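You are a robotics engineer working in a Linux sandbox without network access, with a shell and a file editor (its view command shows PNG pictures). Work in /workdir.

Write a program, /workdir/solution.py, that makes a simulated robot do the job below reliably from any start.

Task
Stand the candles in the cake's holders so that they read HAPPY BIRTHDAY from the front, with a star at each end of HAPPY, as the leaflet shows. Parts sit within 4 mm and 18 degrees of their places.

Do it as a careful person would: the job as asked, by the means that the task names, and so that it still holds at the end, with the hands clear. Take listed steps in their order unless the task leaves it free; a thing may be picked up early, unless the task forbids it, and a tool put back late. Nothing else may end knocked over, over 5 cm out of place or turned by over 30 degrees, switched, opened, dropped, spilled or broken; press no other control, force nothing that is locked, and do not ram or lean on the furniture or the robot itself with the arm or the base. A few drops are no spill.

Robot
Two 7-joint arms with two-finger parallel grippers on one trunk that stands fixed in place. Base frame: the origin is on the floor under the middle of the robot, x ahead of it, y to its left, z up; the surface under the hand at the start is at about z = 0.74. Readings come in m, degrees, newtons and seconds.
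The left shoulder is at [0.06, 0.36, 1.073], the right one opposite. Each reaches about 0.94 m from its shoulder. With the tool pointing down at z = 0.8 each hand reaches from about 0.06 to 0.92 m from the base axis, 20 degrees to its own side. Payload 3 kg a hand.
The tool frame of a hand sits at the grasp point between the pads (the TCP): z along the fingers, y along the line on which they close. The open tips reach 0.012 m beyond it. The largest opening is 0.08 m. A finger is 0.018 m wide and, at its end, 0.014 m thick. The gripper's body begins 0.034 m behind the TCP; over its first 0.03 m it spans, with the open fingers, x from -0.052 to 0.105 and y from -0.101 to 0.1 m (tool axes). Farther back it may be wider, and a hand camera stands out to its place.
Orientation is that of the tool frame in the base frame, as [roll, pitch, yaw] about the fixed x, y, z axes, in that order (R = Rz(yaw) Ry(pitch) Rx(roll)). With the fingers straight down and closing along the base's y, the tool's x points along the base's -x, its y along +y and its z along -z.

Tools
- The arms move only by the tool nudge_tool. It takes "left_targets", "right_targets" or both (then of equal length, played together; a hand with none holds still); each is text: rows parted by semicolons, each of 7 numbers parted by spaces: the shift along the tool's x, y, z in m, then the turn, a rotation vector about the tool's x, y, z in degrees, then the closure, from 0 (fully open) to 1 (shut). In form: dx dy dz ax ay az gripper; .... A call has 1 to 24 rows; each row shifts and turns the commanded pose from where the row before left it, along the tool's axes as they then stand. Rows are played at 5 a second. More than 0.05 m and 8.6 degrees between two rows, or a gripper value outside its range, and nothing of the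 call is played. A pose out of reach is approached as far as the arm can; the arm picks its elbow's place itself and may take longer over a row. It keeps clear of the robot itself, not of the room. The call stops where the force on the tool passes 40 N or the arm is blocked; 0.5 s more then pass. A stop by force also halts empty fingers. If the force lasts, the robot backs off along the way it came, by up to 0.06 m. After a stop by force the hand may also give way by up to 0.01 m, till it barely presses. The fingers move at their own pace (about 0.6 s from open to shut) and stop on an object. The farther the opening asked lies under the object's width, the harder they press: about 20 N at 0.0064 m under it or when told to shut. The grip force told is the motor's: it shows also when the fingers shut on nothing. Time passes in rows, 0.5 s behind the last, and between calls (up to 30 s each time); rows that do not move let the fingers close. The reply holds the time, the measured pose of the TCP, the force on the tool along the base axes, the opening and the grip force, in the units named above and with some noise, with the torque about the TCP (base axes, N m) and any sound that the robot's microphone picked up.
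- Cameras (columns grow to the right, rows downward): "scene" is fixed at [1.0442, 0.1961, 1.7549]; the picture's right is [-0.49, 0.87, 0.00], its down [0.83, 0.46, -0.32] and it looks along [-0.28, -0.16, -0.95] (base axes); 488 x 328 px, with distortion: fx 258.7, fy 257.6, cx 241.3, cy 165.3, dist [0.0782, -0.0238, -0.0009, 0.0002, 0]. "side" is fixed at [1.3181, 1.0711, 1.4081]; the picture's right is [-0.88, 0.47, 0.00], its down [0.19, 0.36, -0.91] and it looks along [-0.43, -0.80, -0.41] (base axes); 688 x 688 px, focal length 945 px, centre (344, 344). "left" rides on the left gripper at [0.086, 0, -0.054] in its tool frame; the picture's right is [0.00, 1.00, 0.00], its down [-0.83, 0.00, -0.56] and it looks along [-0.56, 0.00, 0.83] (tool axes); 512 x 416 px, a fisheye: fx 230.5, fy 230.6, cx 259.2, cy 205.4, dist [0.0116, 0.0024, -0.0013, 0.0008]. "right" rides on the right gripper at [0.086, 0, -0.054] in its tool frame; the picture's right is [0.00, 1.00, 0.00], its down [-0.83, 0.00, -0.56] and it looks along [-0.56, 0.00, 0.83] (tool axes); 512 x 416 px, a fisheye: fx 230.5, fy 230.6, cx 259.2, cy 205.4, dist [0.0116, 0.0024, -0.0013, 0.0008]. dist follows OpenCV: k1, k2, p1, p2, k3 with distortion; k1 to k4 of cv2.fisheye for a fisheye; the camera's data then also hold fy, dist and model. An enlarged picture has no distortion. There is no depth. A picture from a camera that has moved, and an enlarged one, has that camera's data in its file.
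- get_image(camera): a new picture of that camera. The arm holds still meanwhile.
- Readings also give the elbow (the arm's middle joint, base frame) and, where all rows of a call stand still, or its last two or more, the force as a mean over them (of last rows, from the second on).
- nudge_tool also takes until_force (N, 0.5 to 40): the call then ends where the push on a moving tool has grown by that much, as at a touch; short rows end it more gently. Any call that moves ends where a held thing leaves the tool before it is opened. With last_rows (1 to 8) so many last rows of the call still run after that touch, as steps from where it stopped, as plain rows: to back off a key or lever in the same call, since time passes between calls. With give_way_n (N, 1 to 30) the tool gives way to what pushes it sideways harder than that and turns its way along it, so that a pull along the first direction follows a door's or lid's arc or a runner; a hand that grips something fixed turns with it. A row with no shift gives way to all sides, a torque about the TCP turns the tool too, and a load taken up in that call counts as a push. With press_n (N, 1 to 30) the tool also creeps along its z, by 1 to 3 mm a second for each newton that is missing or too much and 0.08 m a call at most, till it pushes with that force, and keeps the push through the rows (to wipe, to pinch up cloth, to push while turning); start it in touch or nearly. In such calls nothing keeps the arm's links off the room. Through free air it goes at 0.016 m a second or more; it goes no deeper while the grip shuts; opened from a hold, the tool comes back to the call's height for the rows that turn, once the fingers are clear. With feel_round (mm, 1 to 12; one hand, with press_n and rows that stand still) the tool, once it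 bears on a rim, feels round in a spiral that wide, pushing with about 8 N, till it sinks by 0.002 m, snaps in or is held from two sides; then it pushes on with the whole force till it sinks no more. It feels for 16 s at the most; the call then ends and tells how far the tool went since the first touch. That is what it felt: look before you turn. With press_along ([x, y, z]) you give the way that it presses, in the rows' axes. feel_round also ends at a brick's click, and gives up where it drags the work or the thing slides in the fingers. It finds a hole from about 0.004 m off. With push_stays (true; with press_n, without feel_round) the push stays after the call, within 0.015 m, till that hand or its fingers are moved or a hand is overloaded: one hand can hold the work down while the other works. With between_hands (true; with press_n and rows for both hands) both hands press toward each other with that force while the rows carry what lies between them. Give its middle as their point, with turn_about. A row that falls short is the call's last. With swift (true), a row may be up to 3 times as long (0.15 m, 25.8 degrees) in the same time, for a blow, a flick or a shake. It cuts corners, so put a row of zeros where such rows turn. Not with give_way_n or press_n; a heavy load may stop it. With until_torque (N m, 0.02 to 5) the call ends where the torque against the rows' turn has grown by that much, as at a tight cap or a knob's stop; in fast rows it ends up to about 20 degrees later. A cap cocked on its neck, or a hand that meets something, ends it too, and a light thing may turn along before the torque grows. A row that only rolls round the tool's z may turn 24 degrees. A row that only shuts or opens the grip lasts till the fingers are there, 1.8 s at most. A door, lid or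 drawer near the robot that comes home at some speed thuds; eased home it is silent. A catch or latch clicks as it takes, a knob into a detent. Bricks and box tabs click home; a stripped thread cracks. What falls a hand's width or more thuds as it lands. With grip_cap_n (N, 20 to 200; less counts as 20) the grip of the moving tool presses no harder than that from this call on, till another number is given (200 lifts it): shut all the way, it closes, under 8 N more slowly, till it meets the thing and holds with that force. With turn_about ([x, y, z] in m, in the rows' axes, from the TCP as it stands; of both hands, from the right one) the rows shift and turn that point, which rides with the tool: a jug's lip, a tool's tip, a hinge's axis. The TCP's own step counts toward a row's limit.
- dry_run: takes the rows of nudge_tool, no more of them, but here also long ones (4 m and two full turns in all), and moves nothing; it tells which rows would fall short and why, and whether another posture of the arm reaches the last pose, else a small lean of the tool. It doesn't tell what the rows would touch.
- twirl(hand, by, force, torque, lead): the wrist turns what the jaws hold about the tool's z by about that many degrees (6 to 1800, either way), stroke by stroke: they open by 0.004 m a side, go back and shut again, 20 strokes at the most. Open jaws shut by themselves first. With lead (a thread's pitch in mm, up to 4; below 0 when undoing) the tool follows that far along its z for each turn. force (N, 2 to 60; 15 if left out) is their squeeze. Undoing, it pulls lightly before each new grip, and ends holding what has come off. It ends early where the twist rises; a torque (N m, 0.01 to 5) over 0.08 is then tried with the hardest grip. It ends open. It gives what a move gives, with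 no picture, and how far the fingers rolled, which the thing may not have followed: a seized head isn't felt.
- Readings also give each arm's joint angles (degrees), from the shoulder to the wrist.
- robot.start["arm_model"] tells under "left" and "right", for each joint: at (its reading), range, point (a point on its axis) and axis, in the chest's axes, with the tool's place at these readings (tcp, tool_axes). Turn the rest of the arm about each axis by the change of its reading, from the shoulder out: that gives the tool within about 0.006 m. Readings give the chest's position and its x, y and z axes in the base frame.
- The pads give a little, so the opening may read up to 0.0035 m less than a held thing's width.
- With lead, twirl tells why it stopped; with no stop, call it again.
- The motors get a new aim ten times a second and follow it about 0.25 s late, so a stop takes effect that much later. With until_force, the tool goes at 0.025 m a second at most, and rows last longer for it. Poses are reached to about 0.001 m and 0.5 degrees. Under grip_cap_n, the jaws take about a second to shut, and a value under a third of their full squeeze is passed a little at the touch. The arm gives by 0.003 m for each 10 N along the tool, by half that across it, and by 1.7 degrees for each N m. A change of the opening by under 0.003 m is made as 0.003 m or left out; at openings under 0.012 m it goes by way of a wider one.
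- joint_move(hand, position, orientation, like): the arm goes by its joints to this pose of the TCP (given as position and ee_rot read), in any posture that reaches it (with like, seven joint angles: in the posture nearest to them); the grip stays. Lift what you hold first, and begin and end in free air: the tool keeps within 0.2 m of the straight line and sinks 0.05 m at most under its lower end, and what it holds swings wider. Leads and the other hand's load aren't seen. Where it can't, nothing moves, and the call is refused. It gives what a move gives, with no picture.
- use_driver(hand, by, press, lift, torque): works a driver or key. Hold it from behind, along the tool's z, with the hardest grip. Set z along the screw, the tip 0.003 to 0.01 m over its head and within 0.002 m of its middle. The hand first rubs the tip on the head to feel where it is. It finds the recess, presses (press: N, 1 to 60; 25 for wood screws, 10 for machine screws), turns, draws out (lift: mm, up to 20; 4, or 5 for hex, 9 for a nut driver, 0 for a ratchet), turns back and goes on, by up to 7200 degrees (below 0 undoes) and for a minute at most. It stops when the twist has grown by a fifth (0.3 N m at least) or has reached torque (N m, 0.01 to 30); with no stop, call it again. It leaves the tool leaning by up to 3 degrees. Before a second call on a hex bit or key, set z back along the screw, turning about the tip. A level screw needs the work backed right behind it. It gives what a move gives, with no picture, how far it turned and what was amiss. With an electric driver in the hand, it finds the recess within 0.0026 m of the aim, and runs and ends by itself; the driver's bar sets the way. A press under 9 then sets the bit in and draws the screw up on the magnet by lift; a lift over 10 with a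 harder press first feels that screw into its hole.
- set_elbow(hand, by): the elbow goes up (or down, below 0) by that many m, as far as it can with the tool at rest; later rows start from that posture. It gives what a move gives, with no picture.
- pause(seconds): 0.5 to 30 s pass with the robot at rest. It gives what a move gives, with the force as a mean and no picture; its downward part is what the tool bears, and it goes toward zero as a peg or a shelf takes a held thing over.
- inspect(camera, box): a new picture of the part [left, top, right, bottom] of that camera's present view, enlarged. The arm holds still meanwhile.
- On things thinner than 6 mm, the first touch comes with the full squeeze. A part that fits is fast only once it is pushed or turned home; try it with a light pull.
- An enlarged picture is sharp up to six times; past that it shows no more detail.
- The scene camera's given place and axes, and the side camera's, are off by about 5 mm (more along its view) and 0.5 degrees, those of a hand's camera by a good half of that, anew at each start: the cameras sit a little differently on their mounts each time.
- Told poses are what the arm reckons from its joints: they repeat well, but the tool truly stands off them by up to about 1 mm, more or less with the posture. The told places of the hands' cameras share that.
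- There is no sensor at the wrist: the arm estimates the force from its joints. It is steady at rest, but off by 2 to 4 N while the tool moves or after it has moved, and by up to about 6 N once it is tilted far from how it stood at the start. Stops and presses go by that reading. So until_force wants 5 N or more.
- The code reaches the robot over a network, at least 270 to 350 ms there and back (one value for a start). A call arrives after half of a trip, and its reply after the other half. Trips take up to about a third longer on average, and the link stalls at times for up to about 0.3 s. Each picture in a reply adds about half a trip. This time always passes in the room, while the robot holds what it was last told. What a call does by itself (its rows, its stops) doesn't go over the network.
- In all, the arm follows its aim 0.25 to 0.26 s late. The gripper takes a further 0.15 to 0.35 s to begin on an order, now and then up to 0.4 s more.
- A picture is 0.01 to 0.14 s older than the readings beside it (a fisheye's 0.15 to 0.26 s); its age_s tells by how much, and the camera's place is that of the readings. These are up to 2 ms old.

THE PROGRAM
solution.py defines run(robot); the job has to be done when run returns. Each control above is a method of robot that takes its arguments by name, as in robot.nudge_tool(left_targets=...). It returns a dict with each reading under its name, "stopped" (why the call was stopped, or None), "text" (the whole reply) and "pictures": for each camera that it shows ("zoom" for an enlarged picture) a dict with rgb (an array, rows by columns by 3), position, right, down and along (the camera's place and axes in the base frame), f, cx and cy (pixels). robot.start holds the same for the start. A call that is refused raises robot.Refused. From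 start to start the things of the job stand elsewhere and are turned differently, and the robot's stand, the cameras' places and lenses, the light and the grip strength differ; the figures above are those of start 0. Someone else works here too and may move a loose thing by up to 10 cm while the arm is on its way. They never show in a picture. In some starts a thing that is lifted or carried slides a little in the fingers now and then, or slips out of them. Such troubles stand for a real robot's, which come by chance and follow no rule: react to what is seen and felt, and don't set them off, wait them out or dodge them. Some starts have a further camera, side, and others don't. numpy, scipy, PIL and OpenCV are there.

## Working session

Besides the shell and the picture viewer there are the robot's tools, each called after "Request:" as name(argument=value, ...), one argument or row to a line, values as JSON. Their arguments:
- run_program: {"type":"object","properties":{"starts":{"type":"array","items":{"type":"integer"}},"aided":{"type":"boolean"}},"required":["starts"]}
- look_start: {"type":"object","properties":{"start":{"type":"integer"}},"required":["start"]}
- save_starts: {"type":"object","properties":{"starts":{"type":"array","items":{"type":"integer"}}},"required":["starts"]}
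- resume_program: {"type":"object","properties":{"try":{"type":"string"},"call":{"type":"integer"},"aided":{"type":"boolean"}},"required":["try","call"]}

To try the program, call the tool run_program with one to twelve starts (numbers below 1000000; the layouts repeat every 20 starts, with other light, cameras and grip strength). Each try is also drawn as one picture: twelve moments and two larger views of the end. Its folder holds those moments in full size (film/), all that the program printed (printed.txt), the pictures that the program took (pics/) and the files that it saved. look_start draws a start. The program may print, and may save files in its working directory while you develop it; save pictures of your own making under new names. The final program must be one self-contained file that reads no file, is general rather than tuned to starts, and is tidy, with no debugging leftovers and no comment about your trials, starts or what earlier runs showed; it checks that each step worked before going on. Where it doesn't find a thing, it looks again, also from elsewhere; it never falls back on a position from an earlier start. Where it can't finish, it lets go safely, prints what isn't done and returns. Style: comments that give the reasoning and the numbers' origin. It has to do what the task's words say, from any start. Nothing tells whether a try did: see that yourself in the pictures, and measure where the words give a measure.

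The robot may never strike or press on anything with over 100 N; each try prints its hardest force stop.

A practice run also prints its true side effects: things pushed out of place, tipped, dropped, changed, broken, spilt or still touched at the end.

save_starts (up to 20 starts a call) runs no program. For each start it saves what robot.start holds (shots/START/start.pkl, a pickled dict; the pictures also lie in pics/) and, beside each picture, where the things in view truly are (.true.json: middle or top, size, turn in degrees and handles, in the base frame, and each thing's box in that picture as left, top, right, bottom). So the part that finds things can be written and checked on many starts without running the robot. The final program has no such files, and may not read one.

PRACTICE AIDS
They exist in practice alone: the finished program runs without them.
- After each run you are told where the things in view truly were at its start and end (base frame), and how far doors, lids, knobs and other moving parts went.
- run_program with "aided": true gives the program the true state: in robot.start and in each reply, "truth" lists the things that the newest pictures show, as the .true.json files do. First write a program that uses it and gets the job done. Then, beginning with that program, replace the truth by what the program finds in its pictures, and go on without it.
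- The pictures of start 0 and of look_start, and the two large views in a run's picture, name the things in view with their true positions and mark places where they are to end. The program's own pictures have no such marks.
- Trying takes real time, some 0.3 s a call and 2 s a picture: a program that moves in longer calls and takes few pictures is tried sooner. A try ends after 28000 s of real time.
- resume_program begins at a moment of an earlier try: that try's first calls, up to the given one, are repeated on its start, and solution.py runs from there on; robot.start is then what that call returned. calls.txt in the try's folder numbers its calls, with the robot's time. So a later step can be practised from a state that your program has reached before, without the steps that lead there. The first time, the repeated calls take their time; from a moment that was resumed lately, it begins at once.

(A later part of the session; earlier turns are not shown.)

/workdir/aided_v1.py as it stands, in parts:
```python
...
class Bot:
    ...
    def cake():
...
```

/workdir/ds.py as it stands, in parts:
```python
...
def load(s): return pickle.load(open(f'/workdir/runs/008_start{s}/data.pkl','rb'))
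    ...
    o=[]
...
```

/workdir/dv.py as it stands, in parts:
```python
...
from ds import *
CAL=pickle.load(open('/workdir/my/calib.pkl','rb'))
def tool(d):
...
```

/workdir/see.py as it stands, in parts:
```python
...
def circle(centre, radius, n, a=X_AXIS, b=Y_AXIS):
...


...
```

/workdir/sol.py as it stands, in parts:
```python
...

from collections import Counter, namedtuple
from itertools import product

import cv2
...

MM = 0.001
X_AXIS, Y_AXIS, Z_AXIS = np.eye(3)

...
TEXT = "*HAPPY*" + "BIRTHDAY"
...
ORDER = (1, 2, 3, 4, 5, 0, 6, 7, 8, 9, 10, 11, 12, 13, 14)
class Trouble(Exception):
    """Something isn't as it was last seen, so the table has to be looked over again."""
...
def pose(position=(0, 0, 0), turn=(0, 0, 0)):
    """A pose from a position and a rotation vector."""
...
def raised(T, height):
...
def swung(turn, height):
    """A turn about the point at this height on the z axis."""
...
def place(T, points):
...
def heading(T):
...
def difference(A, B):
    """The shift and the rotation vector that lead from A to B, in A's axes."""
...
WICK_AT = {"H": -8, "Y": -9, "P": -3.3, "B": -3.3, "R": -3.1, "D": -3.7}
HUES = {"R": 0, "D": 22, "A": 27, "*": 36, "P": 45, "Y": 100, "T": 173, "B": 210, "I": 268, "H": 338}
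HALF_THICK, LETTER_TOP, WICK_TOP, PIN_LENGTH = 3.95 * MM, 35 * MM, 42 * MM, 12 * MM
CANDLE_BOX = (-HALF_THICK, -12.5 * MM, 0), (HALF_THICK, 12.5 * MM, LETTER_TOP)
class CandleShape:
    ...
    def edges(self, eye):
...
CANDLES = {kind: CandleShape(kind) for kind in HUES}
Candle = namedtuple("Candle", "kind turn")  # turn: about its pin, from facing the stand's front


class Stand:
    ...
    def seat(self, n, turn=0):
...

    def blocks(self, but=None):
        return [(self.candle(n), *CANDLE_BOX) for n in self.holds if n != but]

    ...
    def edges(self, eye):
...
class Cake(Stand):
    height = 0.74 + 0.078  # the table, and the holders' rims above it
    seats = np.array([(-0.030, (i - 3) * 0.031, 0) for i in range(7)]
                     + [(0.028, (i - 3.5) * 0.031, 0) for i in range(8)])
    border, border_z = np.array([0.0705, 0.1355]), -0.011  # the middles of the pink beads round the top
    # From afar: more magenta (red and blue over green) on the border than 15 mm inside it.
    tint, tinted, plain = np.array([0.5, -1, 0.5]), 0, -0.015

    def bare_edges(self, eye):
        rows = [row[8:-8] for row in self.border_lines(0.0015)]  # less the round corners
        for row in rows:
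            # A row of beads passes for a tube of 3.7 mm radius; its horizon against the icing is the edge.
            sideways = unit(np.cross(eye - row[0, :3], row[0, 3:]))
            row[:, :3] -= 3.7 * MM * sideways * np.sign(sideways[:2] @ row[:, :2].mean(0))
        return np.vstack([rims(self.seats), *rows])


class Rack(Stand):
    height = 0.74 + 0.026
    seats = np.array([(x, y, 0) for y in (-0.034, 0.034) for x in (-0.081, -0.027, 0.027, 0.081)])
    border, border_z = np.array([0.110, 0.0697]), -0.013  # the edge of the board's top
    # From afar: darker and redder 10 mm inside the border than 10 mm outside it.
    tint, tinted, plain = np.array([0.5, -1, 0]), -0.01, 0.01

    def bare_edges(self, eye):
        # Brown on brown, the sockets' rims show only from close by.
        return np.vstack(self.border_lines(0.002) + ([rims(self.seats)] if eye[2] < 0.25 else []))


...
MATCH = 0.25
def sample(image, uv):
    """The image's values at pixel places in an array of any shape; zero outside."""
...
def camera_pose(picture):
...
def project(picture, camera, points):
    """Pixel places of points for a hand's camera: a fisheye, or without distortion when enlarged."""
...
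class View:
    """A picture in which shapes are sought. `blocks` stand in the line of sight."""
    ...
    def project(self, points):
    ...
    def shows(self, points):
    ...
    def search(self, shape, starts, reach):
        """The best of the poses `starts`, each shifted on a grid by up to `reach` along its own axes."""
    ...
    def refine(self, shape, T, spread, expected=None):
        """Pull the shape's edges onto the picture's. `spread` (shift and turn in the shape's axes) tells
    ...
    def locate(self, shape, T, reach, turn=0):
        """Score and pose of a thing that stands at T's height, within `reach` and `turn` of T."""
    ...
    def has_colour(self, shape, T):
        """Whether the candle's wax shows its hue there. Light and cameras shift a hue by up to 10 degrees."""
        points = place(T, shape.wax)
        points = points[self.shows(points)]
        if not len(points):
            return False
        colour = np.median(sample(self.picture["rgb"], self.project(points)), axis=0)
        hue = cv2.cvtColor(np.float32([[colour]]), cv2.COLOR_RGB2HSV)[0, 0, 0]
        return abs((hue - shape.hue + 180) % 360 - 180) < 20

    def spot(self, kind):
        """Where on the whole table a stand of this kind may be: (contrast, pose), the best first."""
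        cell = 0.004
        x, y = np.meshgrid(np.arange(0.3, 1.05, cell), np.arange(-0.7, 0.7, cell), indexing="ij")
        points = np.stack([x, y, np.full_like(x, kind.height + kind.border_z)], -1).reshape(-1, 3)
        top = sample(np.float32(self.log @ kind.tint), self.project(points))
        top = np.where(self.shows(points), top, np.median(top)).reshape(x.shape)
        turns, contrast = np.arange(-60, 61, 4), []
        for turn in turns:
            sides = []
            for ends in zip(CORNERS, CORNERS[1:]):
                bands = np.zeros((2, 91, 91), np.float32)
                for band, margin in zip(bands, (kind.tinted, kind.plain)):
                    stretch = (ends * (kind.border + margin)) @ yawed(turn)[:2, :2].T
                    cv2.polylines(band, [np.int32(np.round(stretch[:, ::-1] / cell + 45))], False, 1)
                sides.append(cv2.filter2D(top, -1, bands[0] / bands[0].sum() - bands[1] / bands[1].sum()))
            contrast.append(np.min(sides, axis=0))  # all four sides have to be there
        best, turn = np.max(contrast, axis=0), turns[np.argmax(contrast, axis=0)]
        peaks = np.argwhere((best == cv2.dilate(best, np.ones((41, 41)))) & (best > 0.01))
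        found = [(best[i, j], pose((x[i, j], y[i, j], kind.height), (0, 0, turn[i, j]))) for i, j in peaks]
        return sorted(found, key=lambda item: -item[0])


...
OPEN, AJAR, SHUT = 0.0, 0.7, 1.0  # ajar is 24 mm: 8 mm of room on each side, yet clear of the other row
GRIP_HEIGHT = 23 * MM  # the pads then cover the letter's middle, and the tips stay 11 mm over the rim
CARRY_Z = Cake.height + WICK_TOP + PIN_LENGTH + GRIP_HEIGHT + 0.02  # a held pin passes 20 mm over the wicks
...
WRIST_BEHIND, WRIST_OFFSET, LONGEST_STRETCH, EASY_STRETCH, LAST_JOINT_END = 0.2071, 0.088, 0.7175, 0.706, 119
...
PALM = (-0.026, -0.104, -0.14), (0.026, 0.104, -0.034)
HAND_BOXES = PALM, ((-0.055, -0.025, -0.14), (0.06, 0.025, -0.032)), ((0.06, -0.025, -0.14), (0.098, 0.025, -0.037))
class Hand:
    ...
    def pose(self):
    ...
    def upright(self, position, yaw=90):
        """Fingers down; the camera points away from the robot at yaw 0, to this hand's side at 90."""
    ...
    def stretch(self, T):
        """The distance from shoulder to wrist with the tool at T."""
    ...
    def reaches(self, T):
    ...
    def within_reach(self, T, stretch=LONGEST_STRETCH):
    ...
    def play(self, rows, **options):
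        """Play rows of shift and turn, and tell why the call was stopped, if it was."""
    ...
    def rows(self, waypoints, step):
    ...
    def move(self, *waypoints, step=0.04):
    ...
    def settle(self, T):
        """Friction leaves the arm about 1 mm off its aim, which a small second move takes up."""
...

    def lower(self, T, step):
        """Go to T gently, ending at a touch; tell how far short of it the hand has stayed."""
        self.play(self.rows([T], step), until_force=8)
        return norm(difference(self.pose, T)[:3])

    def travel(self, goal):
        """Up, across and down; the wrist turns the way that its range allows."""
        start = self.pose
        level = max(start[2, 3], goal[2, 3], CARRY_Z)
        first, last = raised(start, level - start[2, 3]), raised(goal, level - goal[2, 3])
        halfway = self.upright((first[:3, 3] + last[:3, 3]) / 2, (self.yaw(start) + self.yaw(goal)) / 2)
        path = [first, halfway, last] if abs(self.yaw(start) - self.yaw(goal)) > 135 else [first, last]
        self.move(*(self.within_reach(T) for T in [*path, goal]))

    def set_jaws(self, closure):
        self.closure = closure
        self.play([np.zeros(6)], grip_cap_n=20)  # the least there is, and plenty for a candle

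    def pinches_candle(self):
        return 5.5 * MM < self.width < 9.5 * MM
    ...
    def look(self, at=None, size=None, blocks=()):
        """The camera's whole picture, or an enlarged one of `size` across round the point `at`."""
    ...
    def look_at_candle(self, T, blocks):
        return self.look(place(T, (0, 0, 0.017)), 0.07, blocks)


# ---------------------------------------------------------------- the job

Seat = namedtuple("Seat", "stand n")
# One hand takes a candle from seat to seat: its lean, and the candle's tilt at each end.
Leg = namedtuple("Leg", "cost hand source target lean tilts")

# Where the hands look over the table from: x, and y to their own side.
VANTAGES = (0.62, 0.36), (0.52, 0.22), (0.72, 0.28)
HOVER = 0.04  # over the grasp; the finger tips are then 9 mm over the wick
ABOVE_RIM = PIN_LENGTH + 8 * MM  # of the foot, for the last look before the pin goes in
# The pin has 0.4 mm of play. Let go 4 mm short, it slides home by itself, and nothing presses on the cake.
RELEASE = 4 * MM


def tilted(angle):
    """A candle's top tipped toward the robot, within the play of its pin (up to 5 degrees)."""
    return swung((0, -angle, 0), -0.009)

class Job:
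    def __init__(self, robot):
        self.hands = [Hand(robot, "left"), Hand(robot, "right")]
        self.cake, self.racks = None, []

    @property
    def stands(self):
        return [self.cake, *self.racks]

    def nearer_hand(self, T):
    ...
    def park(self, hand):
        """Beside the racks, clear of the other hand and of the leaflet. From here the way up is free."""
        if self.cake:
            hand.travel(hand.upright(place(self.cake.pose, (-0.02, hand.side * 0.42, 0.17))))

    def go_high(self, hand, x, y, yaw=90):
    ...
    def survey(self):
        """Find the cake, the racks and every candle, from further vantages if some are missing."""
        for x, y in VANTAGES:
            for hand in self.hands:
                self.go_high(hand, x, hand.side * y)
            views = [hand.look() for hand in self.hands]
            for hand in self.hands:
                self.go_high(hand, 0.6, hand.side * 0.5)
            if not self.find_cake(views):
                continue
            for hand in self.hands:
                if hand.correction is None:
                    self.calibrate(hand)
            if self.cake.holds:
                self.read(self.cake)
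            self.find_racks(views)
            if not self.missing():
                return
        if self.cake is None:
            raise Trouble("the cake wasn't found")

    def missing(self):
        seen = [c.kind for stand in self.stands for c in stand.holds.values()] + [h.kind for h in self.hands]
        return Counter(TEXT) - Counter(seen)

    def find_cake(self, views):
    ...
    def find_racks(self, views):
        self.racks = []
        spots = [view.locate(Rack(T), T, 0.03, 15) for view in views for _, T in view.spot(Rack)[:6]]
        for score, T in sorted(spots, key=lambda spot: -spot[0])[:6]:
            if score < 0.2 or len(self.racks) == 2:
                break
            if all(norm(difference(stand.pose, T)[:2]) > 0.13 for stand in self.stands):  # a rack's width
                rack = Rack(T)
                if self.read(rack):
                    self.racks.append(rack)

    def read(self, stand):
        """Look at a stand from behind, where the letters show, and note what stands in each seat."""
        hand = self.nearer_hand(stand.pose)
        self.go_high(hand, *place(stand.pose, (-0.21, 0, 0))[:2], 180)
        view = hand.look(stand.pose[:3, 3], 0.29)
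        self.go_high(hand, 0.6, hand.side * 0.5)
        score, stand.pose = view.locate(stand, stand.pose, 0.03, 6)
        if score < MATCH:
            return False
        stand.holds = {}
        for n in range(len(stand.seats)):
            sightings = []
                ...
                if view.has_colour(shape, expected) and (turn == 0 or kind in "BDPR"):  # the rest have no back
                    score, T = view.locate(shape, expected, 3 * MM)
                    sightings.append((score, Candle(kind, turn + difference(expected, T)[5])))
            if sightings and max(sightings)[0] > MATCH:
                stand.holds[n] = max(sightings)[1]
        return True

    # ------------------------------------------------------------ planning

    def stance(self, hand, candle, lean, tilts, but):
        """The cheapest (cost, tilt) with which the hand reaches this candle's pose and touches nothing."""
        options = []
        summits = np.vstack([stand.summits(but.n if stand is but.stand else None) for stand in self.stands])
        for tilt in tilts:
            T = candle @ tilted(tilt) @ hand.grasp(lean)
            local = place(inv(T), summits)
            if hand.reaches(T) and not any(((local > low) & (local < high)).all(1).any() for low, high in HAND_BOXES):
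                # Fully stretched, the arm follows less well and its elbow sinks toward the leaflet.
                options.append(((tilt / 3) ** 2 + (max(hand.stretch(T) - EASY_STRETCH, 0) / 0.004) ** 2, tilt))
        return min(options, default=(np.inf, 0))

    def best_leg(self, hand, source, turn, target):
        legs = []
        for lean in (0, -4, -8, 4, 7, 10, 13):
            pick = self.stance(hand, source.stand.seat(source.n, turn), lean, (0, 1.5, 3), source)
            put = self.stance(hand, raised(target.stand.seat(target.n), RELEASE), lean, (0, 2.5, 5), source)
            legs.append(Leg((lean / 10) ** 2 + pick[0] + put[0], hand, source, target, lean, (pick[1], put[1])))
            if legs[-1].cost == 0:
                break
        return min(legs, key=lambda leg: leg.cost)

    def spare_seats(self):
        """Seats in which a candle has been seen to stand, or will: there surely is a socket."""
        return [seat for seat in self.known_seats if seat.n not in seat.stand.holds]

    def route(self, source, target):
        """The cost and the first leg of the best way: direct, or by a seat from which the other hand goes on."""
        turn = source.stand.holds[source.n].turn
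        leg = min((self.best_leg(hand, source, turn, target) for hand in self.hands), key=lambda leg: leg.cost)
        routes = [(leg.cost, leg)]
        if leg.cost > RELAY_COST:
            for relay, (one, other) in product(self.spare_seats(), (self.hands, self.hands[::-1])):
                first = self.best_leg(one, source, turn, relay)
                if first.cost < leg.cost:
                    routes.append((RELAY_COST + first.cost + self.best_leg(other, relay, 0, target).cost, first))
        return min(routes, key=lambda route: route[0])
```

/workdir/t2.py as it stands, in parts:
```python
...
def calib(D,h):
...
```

```bash
cd /workdir; python - <<'EOF'
s=open('sol.py').read()

# ---- Candle record / stands
s=s.replace('''Candle = namedtuple("Candle", "kind turn")  # turn: about its pin, from facing the stand's front
''','''# A candle in a seat: its turn from facing the stand's front, and how far it seems to be off the seat's axis.
Candle = namedtuple("Candle", "kind turn offset")
''')
s=s.replace('''    def blocks(self, but=None):
        return [(self.candle(n), *CANDLE_BOX)''','''    def note(self, n, kind, T):
        off = difference(self.seat(n), T)
        self.holds[n] = Candle(kind, off[5], norm(off[:2]))

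    def blocks(self, but=None):
        return [(self.candle(n), *CANDLE_BOX)''')

# ---- View.find_candle
s=s.replace('''    def spot(self, kind):''','''    def find_candle(self, kind, T, reach, turn):
        """The pose of this candle near T, if it is there."""
        score, T = self.locate(CANDLES[kind], T, reach, turn)
        return T if score > MATCH and self.has_colour(CANDLES[kind], T) else None

    def spot(self, kind):''')

a=s.index('    def lower(self, T, step):'); b=s.index('    def travel(self, goal):')
s=s[:a]+'''    def creep(self, T, step):
        """Go to T gently, ending at a touch, and tell whether the hand got there. The force reading
        drifts by up to 4 N in a move, so 8 N is a sure touch; a mere brush is given two more goes."""
        for _ in range(3):
            self.play(self.rows([T], step), until_force=8)
            if norm(difference(self.pose, T)[:3]) < 2.5 * MM:
                return True
        return False

'''+s[b:]
s=s.replace('''    def set_jaws(self, closure):
        self.closure = closure
        self.play([np.zeros(6)], grip_cap_n=20)  # the least there is, and plenty for a candle
''','''    def set_jaws(self, closure):
        if closure != self.closure:
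            self.closure = closure
            self.play([np.zeros(6)], grip_cap_n=20)  # the least there is, and plenty for a candle
''')
s=s.replace('''        return self.look(place(T, (0, 0, 0.017)), 0.07, blocks)
''','''        return self.look(place(T, (0, 0, 0.017)), 0.07, blocks)

    def check_grip(self, blocks):
        """See how the candle lies between the pads. It may have slid or swung in their plane, but a
        picture tells that to 2 mm only, so it is believed where it fits clearly better than a firm hold."""
        if not self.pinches_candle():
            raise Trouble("the candle has left the fingers")
        shape, expected = CANDLES[self.kind], self.pose @ self.grip
        view = self.look_at_candle(expected, blocks)
        firm = view.search(shape, [expected], (0, 1.5 * MM, MM))
        firm = view.refine(shape, firm, (MM, 0.3 * MM, 0.3 * MM, 0.5, 1, 1), expected)
        swings = [expected @ swung((angle, 0, 0), GRIP_HEIGHT) for angle in range(-24, 25, 4)]
        slid = view.refine(shape, view.search(shape, swings, (0, 6 * MM, 12 * MM)), (MM, 3 * MM, 4 * MM, 5, 1, 1))
        T = slid if view.score(shape, slid) > view.score(shape, firm) + 0.05 else firm
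        if view.score(shape, T) < MATCH:
            raise Trouble("the candle can't be made out in the fingers")
        self.grip = inv(self.pose) @ T
''')

s=s.replace('''# One hand takes a candle from seat to seat: its lean, and the candle's tilt at each end.
Leg = namedtuple("Leg", "cost hand source target lean tilts")
''','''Leg = namedtuple("Leg", "cost hand source target lean")  # one hand takes a candle from seat to seat
''')
s=s.replace('''RELEASE = 4 * MM

''','''RELEASE = 4 * MM
# Tilts and leans give reach. Their cost is about 1 each where they begin to be a risk.
PICK_TILTS, PUT_TILTS, LEANS, RELAY_COST = (0, 1.5, 3), (0, 2.5, 5), (0, -4, -8, 4, 7, 10, 13), 3
ROUNDS, LEGS_PER_HOLDER = 12, 5  # after so many, trying again is taken to be of no use

''')
s=s.replace('''        self.cake, self.racks = None, []

''','''        self.cake, self.racks = None, []
        self.sockets = set()  # (side, seat) of the racks where a candle has stood; not every seat has a socket
        self.legs = Counter()  # spent on each holder

''',1)
s=s.replace('''        if self.cake:
            hand.travel(hand.upright(place(self.cake.pose, (-0.02, hand.side * 0.42, 0.17))))
''','''        if self.cake and hand.side * place(inv(self.cake.pose), hand.pose[:3, 3])[1] < 0.41:
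            hand.travel(hand.upright(place(self.cake.pose, (-0.02, hand.side * 0.42, 0.17))))
''')
s=s.replace('''            if self.cake.holds:
                self.read(self.cake)
            self.find_racks(views)
''','''            self.racks = []
            if self.read(self.cake) and self.missing():
                self.find_racks(views)
''')
s=s.replace('''        seen = [c.kind for stand in self.stands for c in stand.holds.values()] + [h.kind for h in self.hands]
        return Counter(TEXT) - Counter(seen)
''','''        return Counter(TEXT) - Counter(candle.kind for stand in self.stands for candle in stand.holds.values())
''')
s=s.replace('''        self.racks = []
        spots = [view.locate''','''        spots = [view.locate''')
s=s.replace('''                    self.racks.append(rack)
''','''                    self.racks.append(rack)
                    self.sockets |= {(self.nearer_hand(T).side, n) for n in rack.holds}
''')
s=s.replace('''                    score, T = view.locate(shape, expected, 3 * MM)
                    sightings.append((score, Candle(kind, turn + difference(expected, T)[5])))
            if sightings and max(sightings)[0] > MATCH:
                stand.holds[n] = max(sightings)[1]
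''','''                    sightings.append((*view.locate(shape, expected, 3 * MM), kind))
            score, T, kind = max(sightings, key=lambda sighting: sighting[0], default=(0, None, None))
            if score > MATCH:
                stand.note(n, kind, T)
''')
a=s.index('    # ------------------------------------------------------------ planning')
s=s[:a]+'''    # ------------------------------------------------------------ planning

    def stance(self, hand, grasp, candle, tilts, seat):
        """The cheapest (cost, tilt) with which the hand reaches this candle's pose and touches nothing.
        `seat` is where the candle stands now, if it isn't in the hand."""
        options = []
        summits = np.vstack([stand.summits(seat.n if seat and stand is seat.stand else None) for stand in self.stands])
        for tilt in tilts:
            T = candle @ tilted(tilt) @ grasp
            local = place(inv(T), summits)
            if hand.reaches(T) and not any(((local > low) & (local < high)).all(1).any() for low, high in HAND_BOXES):
                # Fully stretched, the arm follows less well and its elbow sinks toward the leaflet.
                options.append(((tilt / 3) ** 2 + (max(hand.stretch(T) - EASY_STRETCH, 0) / 0.004) ** 2, tilt))
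        return min(options, default=(np.inf, 0))

    def put_stance(self, hand, grasp, target, source=None):
        return self.stance(hand, grasp, raised(target.stand.seat(target.n), RELEASE), PUT_TILTS, source)

    def best_leg(self, hand, source, turn, target):
        legs = []
        for lean in LEANS:
            grasp, candle = hand.grasp(lean), source.stand.seat(source.n, turn)
            cost = (lean / 10) ** 2 + self.stance(hand, grasp, candle, PICK_TILTS, source)[0]
            legs.append(Leg(cost + self.put_stance(hand, grasp, target, source)[0], hand, source, target, lean))
            if legs[-1].cost == 0:
                break
        return min(legs, key=lambda leg: leg.cost)

    def spare_seats(self, stand):
        side = self.nearer_hand(stand.pose).side
        return [Seat(stand, n) for n in range(len(stand.seats))
                if n not in stand.holds and (stand is self.cake or (side, n) in self.sockets)]

    def route(self, source, target):
        """The first leg of the best way: direct, or by a spare seat from which the other hand goes on."""
        turn = source.stand.holds[source.n].turn
        leg = min((self.best_leg(hand, source, turn, target) for hand in self.hands), key=lambda leg: leg.cost)
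        relays = [seat for stand in self.stands for seat in self.spare_seats(stand)]
        for relay, (one, other) in product(relays, (self.hands, self.hands[::-1])):
            if leg.cost > RELAY_COST:
                first = self.best_leg(one, source, turn, relay)
                if RELAY_COST + first.cost < leg.cost:
                    whole = RELAY_COST + first.cost + self.best_leg(other, relay, 0, target).cost
                    leg = min(leg, first._replace(cost=whole), key=lambda leg: leg.cost)
        return leg

    def open_holders(self):
        """Those that lack their candle, with a margin to the 4 mm and 18 degrees allowed."""
        holds = self.cake.holds if self.cake else {}
        return [n for n in ORDER if n not in holds
                or holds[n].kind != TEXT[n] or holds[n].offset > 2.5 * MM or abs(holds[n].turn) > 10]

    def source_for(self, n):
        """The seat of the candle that is to go in holder n, if there is one."""
        if n in self.cake.holds:  # one that sits badly is set in anew; a stranger leaves in its own turn
            return Seat(self.cake, n) if self.cake.holds[n].kind == TEXT[n] else None
        sources = [Seat(stand, m) for stand in self.stands for m, candle in stand.holds.items()
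                   if candle.kind == TEXT[n] and not (stand is self.cake and TEXT[m] == TEXT[n])]
        sources.sort(key=lambda seat: seat.stand.seat(seat.n)[1, 3])
        # Of two like candles, the one farther to the right goes to the holder farther to the right.
        rank = sum(TEXT[m] == TEXT[n] and Cake.seats[m, 1] < Cake.seats[n, 1] for m in self.open_holders())
        return sources[min(rank, len(sources) - 1)] if sources else None

    def next_leg(self):
        for n in self.open_holders():
            source = self.source_for(n)
            if source and self.legs[n] < LEGS_PER_HOLDER:
                leg = self.route(source, Seat(self.cake, n))
                if leg.cost < np.inf:
                    self.legs[n] += 1
                    return leg
        return None

    # ------------------------------------------------------------ handling the candles

    def pick(self, hand, seat, lean):
        stand, n = seat
        kind, grasp = stand.holds[n].kind, hand.grasp(lean)
        tilt = tilted(self.stance(hand, grasp, stand.candle(n), PICK_TILTS, seat)[1])
        hand.set_jaws(AJAR)
        hand.travel(raised(stand.candle(n) @ tilt @ grasp, HOVER))
        candle = hand.look_at_candle(stand.candle(n), stand.blocks(but=n)).find_candle(kind, stand.candle(n), 8 * MM, 6)
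        if candle is None:
            raise Trouble(f"the {kind} isn't where it was seen")
        goal = candle @ tilt @ grasp
        hand.move(raised(goal, HOVER - 5 * MM))
        if not hand.creep(goal, 0.005):
            raise Trouble(f"the fingers met something on their way down to the {kind}")
        hand.settle(goal)
        hand.set_jaws(SHUT)
        if not hand.pinches_candle():
            raise Trouble(f"the fingers didn't get hold of the {kind}")
        # The pads have drawn the candle to their middle and flat against them; along them it has stayed put.
        off = place(inv(hand.pose), goal[:3, 3])
        hand.kind, hand.grip = kind, pose(off * (1, 0, 1)) @ inv(grasp)
        if not hand.creep(raised(hand.pose, PIN_LENGTH + 0.013), 0.005):
            hand.set_jaws(AJAR)
            raise Trouble(f"the {kind} doesn't come out")
        del stand.holds[n]

    def check_stand(self, hand, stand):
        """Measure the stand's place with the very hand that works on it, which cancels that arm's errors."""
        view = hand.look(blocks=[(hand.pose @ hand.grip, *CANDLE_BOX)])
        score, T = view.locate(stand, stand.pose, 5 * MM)
        # A cake that was shifted by just a holder's pitch would still match in part.
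        rival = max(view.score(stand, T @ pose((0, pitches * 0.031, 0))) for pitches in (-3, -2, -1, 1, 2, 3))
        if score < max(MATCH, rival):
            raise Trouble("the cake or the rack isn't where it was seen")
        stand.pose = T

    def put(self, hand, seat):
        stand, n = seat

        def tool_for(height):
            cost, tilt = self.put_stance(hand, inv(hand.grip), seat)
            if cost == np.inf:
                raise Trouble(f"held as it is, the {hand.kind} can't be brought to its seat")
            return raised(stand.seat(n), height) @ tilted(tilt) @ inv(hand.grip)

        # From between the rows the camera sees the rims on both sides of the fingers.
        lookout = pose(-0.029 * np.sign(stand.seats[n, 0]) * stand.pose[:3, 0]) @ tool_for(0)
        hand.travel(raised(lookout, CARRY_Z - lookout[2, 3]))
        self.check_stand(hand, stand)
        hand.check_grip(stand.blocks())
        hand.move(hand.within_reach(tool_for(WICK_TOP + PIN_LENGTH + 0.01)), tool_for(ABOVE_RIM), step=0.015)
        self.check_stand(hand, stand)
        hand.check_grip(stand.blocks())
        hand.settle(tool_for(ABOVE_RIM))
        if not hand.creep(tool_for(RELEASE), 2 * MM):
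            raise Trouble(f"the pin of the {hand.kind} doesn't go in")
        kind, hand.kind = hand.kind, None
        hand.set_jaws(AJAR)
        hand.move(hand.within_reach(raised(hand.pose, HOVER)), step=0.01)
        # Seen from the side and above, a candle that is stuck too high seems to be off to the side.
        candle = hand.look_at_candle(stand.seat(n), stand.blocks()).find_candle(kind, stand.seat(n), 6 * MM, 18)
        if candle is None:
            raise Trouble(f"the {kind} doesn't stand where it was put")
        stand.note(n, kind, candle)

    def free(self, hand):
        """Get rid of a candle that is still held: into a spare seat, or failing that onto the table."""
        if not hand.pinches_candle() or hand.closure != SHUT:
            hand.kind = None
        for stand in self.stands[::-1] if hand.kind else ():
            seats = [(self.put_stance(hand, inv(hand.grip), seat)[0], seat.n) for seat in self.spare_seats(stand)]
            if hand.kind and seats and min(seats)[0] < np.inf:
                try:
                    self.put(hand, Seat(stand, min(seats)[1]))
                except Trouble as trouble:
                    print("Trying another seat:", trouble)
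        if hand.kind:
            self.park(hand)
            hand.creep(raised(hand.pose, TABLE_Z + PIN_LENGTH + GRIP_HEIGHT - hand.pose[2, 3]), 0.005)
            hand.kind = None
        hand.set_jaws(AJAR)
        self.park(hand)
        hand.set_jaws(OPEN)

    def work(self):
        """One round: look the table over, then set what candles can be set. Tells whether there were any."""
        for hand in self.hands:
            self.free(hand)
        self.survey()
        busy = False
        while leg := self.next_leg():
            busy = True
            for hand in self.hands:
                if hand is not leg.hand:
                    self.park(hand)
            self.pick(leg.hand, leg.source, leg.lean)
            self.put(leg.hand, leg.target)
        return busy


def run(robot):
    job = Job(robot)
    for _ in range(ROUNDS):
        try:
            if not job.work():  # so the last round is a mere look at the result, which leaves the hands high
                break
        except (Trouble, robot.Refused) as trouble:
            print("Looking again:", trouble)
    else:
        for hand in job.hands:
            with suppress(Trouble, robot.Refused):
                job.free(hand)
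    undone = [f"{TEXT[n]} in holder {n + 1}" for n in job.open_holders()]
    print("Not done: " + ", ".join(undone) if undone else "The cake reads HAPPY BIRTHDAY.")
'''
s=s.replace('from collections import Counter, namedtuple\n','from collections import Counter, namedtuple\nfrom contextlib import suppress\n')
s=s.replace('MM = 0.001\n','MM, TABLE_Z = 0.001, 0.74\n')
s=s.replace('height = 0.74 + 0.078  # the table, and the holders\' rims above it','height = TABLE_Z + 0.078  # of the holders\' rims')
s=s.replace('height = 0.74 + 0.026','height = TABLE_Z + 0.026')
open('sol.py','w').write(s)
EOF
python -c "
import time;t=time.time()
import sol;print(time.time()-t)"; python --version
cat > dv2.py <<'EOF'
# dev helpers on sol.py
from sol import *
from ds import load as load8, S, mont
import pickle, time
CAL=pickle.load(open('/workdir/my/calib.pkl','rb'))
def tool(d):
    T=np.eye(4); T[:3,3],T[:3,:3]=d['pose']; return T
def hblocks(T,width):
    boxes, gap = [PALM], width / 2 + MM
    for side in (-1, 1):
        boxes += [((-0.0095, side * gap, -0.006), (0.0095, side * (gap + 0.014), 0.0125)),((-0.011, side * (gap + 0.004), -0.037), (0.011, side * (gap + 0.034), -0.006))]
    return [(T,*b) for b in boxes]
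def view(s,d,blocks=()):
    m=CAL[s,d['h']]; T=tool(d); c=np.array([0.086,0,-0.054])
    M=pose(c+m[:3],np.degrees(m[3:6]))@pose(-c); C=camera_pose(d['pic'])
    return View(d['pic'],inv(C)@T@M@inv(T)@C,[*hblocks(T,d['width']),*blocks])
def kind(t): return '*' if 'star' in t['name'] else t['name'].split()[1].upper()
def tpose(t):
    if 'cake' in t['name']: return pose([*t['centre'][:2],0.818],[0,0,t['yaw']-90])
    return pose(np.array(t['centre'])-[0,0,0.012],[0,0,t['yaw']-90])
def draw(v,items,scale=2):
    im=cv2.resize(v.picture['rgb'],None,fx=scale,fy=scale,interpolation=cv2.INTER_CUBIC)
    for sh,T in items:
        P,n,w=v.edges(sh,T)
        for u in v.project(place(T,P)): cv2.circle(im,tuple(np.int32(np.round(((u+0.5)*scale-0.5)*16))),12,(0,255,0),-1,cv2.LINE_AA,4)
    return im
def fmt(d): return '[%s]'%' '.join('%.1f'%x for x in np.r_[d[:3]*1000,d[3:]])
def hsv(v,sh,T):
    P=place(T,sh.wax); P=P[v.shows(P)]
    if not len(P): return np.full(3,np.nan)
    c=np.median(sample(v.picture['rgb'],v.project(P)),axis=0); return cv2.cvtColor(np.float32([[c]]),cv2.COLOR_RGB2HSV)[0,0]
EOF
cat > u1.py <<'EOF'
from dv2 import *
import collections
H=collections.defaultdict(list)
for s in S:
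    for d in load8(s):
        if d['tag']=='rack':
            v=view(s,d); ck=[t for t in d['truth'] if 'cake' in t['name']][0]
            for t in d['truth']:
                if 'candle' in t['name'] and (t['centre'][1]>ck['centre'][1])==(d['h']=='left'):
                    sh=CANDLES[kind(t)]; sc,T=v.locate(sh,tpose(t),0.004); H[kind(t),'rack'].append([sc,*hsv(v,sh,T)])
        if d['tag'] in('hover','placed'):
            T=tool(d); t=min([t for t in d['truth'] if t['name']==d['name']],key=lambda t:norm(np.array(t['centre'])-T[:3,3])); E=tpose(t)
            v=view(s,d,[(tpose(u),*CANDLE_BOX) for u in d['truth'] if 'candle' in u['name'] and u is not t])
            sh=CANDLES[kind(t)]; sc,T=v.locate(sh,E,0.008,6); H[kind(t),'near'].append([sc,*hsv(v,sh,T)])
for k in sorted(H):
    a=np.array(H[k]); h=(a[:,1]-HUES[k[0]]+180)%360-180
    print(k,len(a),'score %.2f..%.2f hue off %.0f..%.0f mean %.0f sat %.2f..%.2f val %.0f..%.0f'%(a[:,0].min(),a[:,0].max(),h.min(),h.max(),h.mean(),a[:,2].min(),a[:,2].max(),a[:,3].min(),a[:,3].max()))
EOF
time python u1.py
```

```text
0.350980281829834
Python 3.13.15
('*', 'near') 14 score 0.52..0.62 hue off -5..6 mean 1 sat 0.99..1.00 val 54..164
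('*', 'rack') 20 score 0.34..0.40 hue off -7..-1 mean -5 sat 0.99..1.00 val 85..155
('A', 'near') 6 score 0.55..0.63 hue off -9..-1 mean -5 sat 0.98..1.00 val 50..123
('A', 'rack') 20 score 0.41..0.46 hue off -3..2 mean -0 sat 0.99..1.00 val 110..159
('B', 'near') 4 score 0.58..0.64 hue off -1..3 mean 1 sat 0.71..0.89 val 44..76
('B', 'rack') 10 score 0.43..0.47 hue off 0..2 mean 1 sat 0.86..0.92 val 84..120
('D', 'near') 20 score 0.51..0.66 hue off -0..4 mean 3 sat 0.80..0.92 val 51..71
('D', 'rack') 10 score 0.50..0.52 hue off -0..2 mean 1 sat 0.93..0.98 val 60..76
('H', 'near') 8 score 0.49..0.63 hue off -1..12 mean 7 sat 0.56..0.66 val 78..122
('H', 'rack') 20 score 0.46..0.48 hue off 3..11 mean 7 sat 0.61..0.68 val 124..165
('I', 'near') 2 score 0.53..0.60 hue off 4..18 mean 11 sat 0.51..0.54 val 56..59
('I', 'rack') 10 score 0.48..0.50 hue off 0..13 mean 7 sat 0.55..0.60 val 80..103
('P', 'near') 4 score 0.62..0.69 hue off -5..-0 mean -2 sat 0.99..1.00 val 75..119
('P', 'rack') 20 score 0.43..0.52 hue off -4..3 mean -1 sat 0.97..0.99 val 124..192
('R', 'near') 8 score 0.53..0.64 hue off 1..4 mean 3 sat 0.95..0.97 val 46..87
('R', 'rack') 10 score 0.36..0.42 hue off 1..3 mean 2 sat 0.98..1.00 val 93..133
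('T', 'rack') 10 score 0.50..0.53 hue off -5..2 mean -1 sat 0.78..0.83 val 93..116
('Y', 'near') 14 score 0.49..0.65 hue off -14..3 mean -5 sat 0.65..0.86 val 38..79
('Y', 'rack') 20 score 0.52..0.56 hue off -6..3 mean -3 sat 0.71..0.88 val 66..112
real	0m24.802s
user	0m24.985s
sys	0m0.289s
```

```bash
cd /workdir; python - <<'EOF'
s=open('sol.py').read()
s=s.replace('''HUES = {"R": 0, "D": 22, "A": 27, "*": 36, "P": 45, "Y": 100, "T": 173, "B": 210, "I": 268, "H": 338}''','''HUES = {"R": 2, "D": 24, "A": 25, "*": 34, "P": 44, "Y": 96, "T": 172, "B": 211, "I": 277, "H": 345}''')
s=s.replace('''        """Whether the candle's wax shows its hue there. Light and cameras shift a hue by up to 10 degrees."""''','''        """Whether the candle's wax shows there. Light and cameras shift a hue by up to 10 degrees, and
        the palest wax has a saturation of 0.5."""''')
s=s.replace('''        hue = cv2.cvtColor(np.float32([[colour]]), cv2.COLOR_RGB2HSV)[0, 0, 0]
        return abs((hue - shape.hue + 180) % 360 - 180) < 20
''','''        hue, saturation, _ = cv2.cvtColor(np.float32([[colour]]), cv2.COLOR_RGB2HSV)[0, 0]
        return abs((hue - shape.hue + 180) % 360 - 180) < 20 and saturation > 0.35
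''')
open('sol.py','w').write(s)
EOF
cat > footer.py <<'EOF'


# ======== DEV FOOTER
import time as _time, traceback as _tb, pickle as _pk
_LOG=open('log.txt','w'); _ST={'truth':[],'clock':0,'pics':0,'calls':0}; _VIEWS=[]
def _log(*a): print('%6.1f c%d'%(_ST['clock'],_ST['calls']),*a,file=_LOG,flush=True)
def _f(d): return '[%s]'%' '.join('%.1f'%x for x in np.r_[d[:3]*1000,d[3:]])
class _Spy:
    def __init__(s,r): s.r=r; s.start=r.start; s.Refused=r.Refused
    def __getattr__(s,name):
        def call(**kw):
            o=getattr(s.r,name)(**kw); _ST['clock']=o.get('clock',_ST['clock']); _ST['calls']+=1
            if o.get('truth'): _ST['truth']=o['truth']
            if o.get('pictures'): _ST['pics']+=1
            if o.get('stopped'): _log('   STOPPED',o['stopped'],o['left_contact_force'],o['right_contact_force'])
            for k in o:
                if 'sound' in k or 'heard' in k: _log('   SOUND',k,o[k])
            return o
        return call
def _err(T):
    c=place(T,(0,0,0.012)); C=[t for t in _ST['truth'] if 'candle' in t['name']]
    if not C: return ''
    t=min(C,key=lambda t:norm(np.array(t['centre'])-c)); return 'err %s yaw %.1f'%(np.round((c-t['centre'])*1000,1),heading(T)-t['yaw']+90)
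def _wrap(cls,name,after=None,before=None):
    f=getattr(cls,name)
    def g(self,*a,**k):
        b=before(self,*a,**k) if before else None
        o=f(self,*a,**k)
        if after: after(self,o,b,*a,**k)
        return o
    setattr(cls,name,g)
_SC=[]
_wrap(View,'score',lambda s,o,b,*a:_SC.append(o))
_sn=lambda seat:'%s%d'%('C' if isinstance(seat.stand,Cake) else 'L' if seat.stand.pose[1,3]>0 else 'R',seat.n)
_wrap(View,'find_candle',lambda s,o,b,kind,T,*a:_log('  find',kind,'%.2f'%_SC[-1],None if o is None else _f(difference(T,o))+' '+_err(o),'pic',_ST['pics']))
_wrap(Hand,'check_grip',lambda s,o,b,*a:_log('  grip slid %.2f firm %.2f'%tuple(_SC[-3:-1]),_f(difference(b,s.grip)),_err(s.pose@s.grip),'w',s.width),lambda s,*a:s.grip)
_wrap(Job,'check_stand',lambda s,o,b,h,st:_log('  stand %.2f rival %.2f'%(_SC[-7],max(_SC[-6:])),_f(difference(b,st.pose))),lambda s,h,st:st.pose)
_wrap(Hand,'creep',lambda s,o,b,T,*a:_log('  creep',o,_f(difference(T,s.pose)),'F',s.readings[s.name+'_contact_force'],'str %.4f'%s.stretch(T),'elb',s.readings[s.name+'_elbow']))
_wrap(Job,'next_leg',lambda s,o,b:_log('LEG',o and (o.source.stand.holds[o.source.n].kind,o.hand.name,_sn(o.source),_sn(o.target),o.lean,round(o.cost,1))))
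_wrap(Job,'calibrate',lambda s,o,b,h:_log('calib',h.name,_f(difference(np.eye(4),h.correction)),'cake',_f(difference(b,s.cake.pose))),lambda s,h:s.cake.pose)
_wrap(Job,'find_cake',lambda s,o,b,v:_log('cake',o,'%.2f'%_SC[-1] if _SC else '',o and _f(difference(np.eye(4),s.cake.pose))))
_wrap(Job,'read',lambda s,o,b,st:_log('read',type(st).__name__,o,_f(difference(np.eye(4),st.pose)),'%.2f'%_SC[b],{n:'%s %.1f %.0f'%(c.kind,c.offset*1000,c.turn) for n,c in st.holds.items()},'pic',_ST['pics']),lambda s,st:len(_SC))
def _keep(s,o,b,at=None,size=None,blocks=()):
    _VIEWS.append(dict(pic=o.picture,camera=o.camera,blocks=o.blocks,hand=s.name,pose=s.pose,grip=s.grip,kind=s.kind,at=at,size=size,call=_ST['calls'],truth=_ST['truth'],
        stands=[(type(st).__name__,st.pose,{n:tuple(c) for n,c in st.holds.items()}) for st in _ST['job'].stands if st]))
_wrap(Hand,'look',_keep)
_wrap(Job,'__init__',lambda s,o,b,r:_ST.update(job=s))
_run,_print=run,print
def print(*a,**k):
    _print(*a,**k)
    if not k: _log('PRINT',*a)
def run(robot):
    t=_time.time()
    try: _run(_Spy(robot))
    except Exception: _log(_tb.format_exc()); raise
    finally:
        _log('end',_ST['pics'],'pics, real %.0f s'%(_time.time()-t),'cpu %.0f'%_time.process_time())
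        if KEEP: _pk.dump(_VIEWS,open('views.pkl','wb'))
KEEP=True
EOF
cat > mk.sh <<'EOF'
#!/bin/sh
# mk.sh dev -> with logging footer; mk.sh -> clean
if [ "$1" = dev ]; then cat sol.py footer.py > solution.py; else cp sol.py solution.py; fi
EOF
chmod +x mk.sh; cp solution.py collect_v2.py; ./mk.sh dev; df -h /workdir | tail -1; du -sh runs
```

```text
/dev/vda        252G  2.1G   80G   3% /
564M	runs
```

Request:
run_program(
  starts=[41],
  aided=true,
)

```text
start 41: the program ran to its end; ended at 2231 s after 1019 calls; force stops 0; side effects: none; picture: runs/009_start41/film.png
truly, at the start (base frame, m): birthday cake middle [0.623, 0.001, 0.779], turned 92.0 degrees; star candle middle [0.529, 0.29, 0.778], turned 90.0 degrees; letter h candle middle [0.583, -0.29, 0.778], turned 90.0 degrees; letter a candle middle [0.637, 0.222, 0.778], turned 90.0 degrees; letter p candle middle [0.637, -0.222, 0.778], turned 90.0 degrees; letter p candle middle [0.529, 0.222, 0.778], turned 90.0 degrees; letter y candle middle [0.529, -0.29, 0.778], turned 90.0 degrees; star candle middle [0.691, -0.222, 0.778], turned 90.0 degrees; letter b candle middle [0.691, 0.222, 0.778], turned 90.0 degrees; letter i candle middle [0.637, -0.29, 0.778], turned 90.0 degrees; letter r candle middle [0.583, 0.222, 0.778], turned 90.0 degrees; letter t candle middle [0.529, -0.222, 0.778], turned 90.0 degrees; letter h candle middle [0.637, 0.29, 0.778], turned 90.0 degrees; letter d candle middle [0.691, -0.29, 0.778], turned 90.0 degrees; letter a candle middle [0.583, -0.222, 0.778], turned 90.0 degrees; letter y candle middle [0.583, 0.29, 0.778], turned 90.0 degrees
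truly, at the end (base frame, m): birthday cake middle [0.623, 0.004, 0.779], turned 93.0 degrees; star candle middle [0.589, 0.096, 0.83], turned 92.0 degrees; letter h candle middle [0.596, -0.059, 0.83], turned 92.0 degrees; letter a candle middle [0.647, 0.083, 0.83], turned 93.0 degrees; letter p candle middle [0.593, 0.003, 0.83], turned 93.0 degrees; letter p candle middle [0.592, 0.034, 0.83], turned 92.0 degrees; letter y candle middle [0.59, 0.065, 0.83], turned 92.0 degrees; star candle middle [0.597, -0.09, 0.83], turned 92.0 degrees; letter b candle middle [0.656, -0.103, 0.83], turned 92.0 degrees; letter i candle middle [0.654, -0.072, 0.83], turned 92.0 degrees; letter r candle middle [0.653, -0.041, 0.83], turned 93.0 degrees; letter t candle middle [0.651, -0.01, 0.83], turned 92.0 degrees; letter h candle middle [0.53, -0.221, 0.778], turned 90.0 degrees; letter d candle middle [0.649, 0.052, 0.83], turned 92.0 degrees; letter a candle middle [0.594, -0.028, 0.83], turned 94.0 degrees; letter y candle middle [0.646, 0.114, 0.83], turned 92.0 degrees
Looking again: the cake or the rack isn't where it was seen
Looking again: the cake or the rack isn't where it was seen
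Looking again: the cake or the rack isn't where it was seen
Looking again: the cake or the rack isn't where it was seen
Looking again: the cake or the rack isn't where it was seen
Looking again: the cake or the rack isn't where it was seen
Looking again: the cake or the rack isn't where it was seen
Looking again: the cake or the rack isn't where it was seen
Looking again: the cake or the rack isn't where it was seen
Looking again: the cake or the rack isn't where it was seen
Not done: H in holder 2, A in holder 3, P in holder 4, P in holder 5, Y in holder 6, * in holder 1, * in holder 7, B in holder 8, I in holder 9, R in holder 10, T in holder 11, H in holder 12, D in holder 13, A in holder 14, Y in holder 15
```

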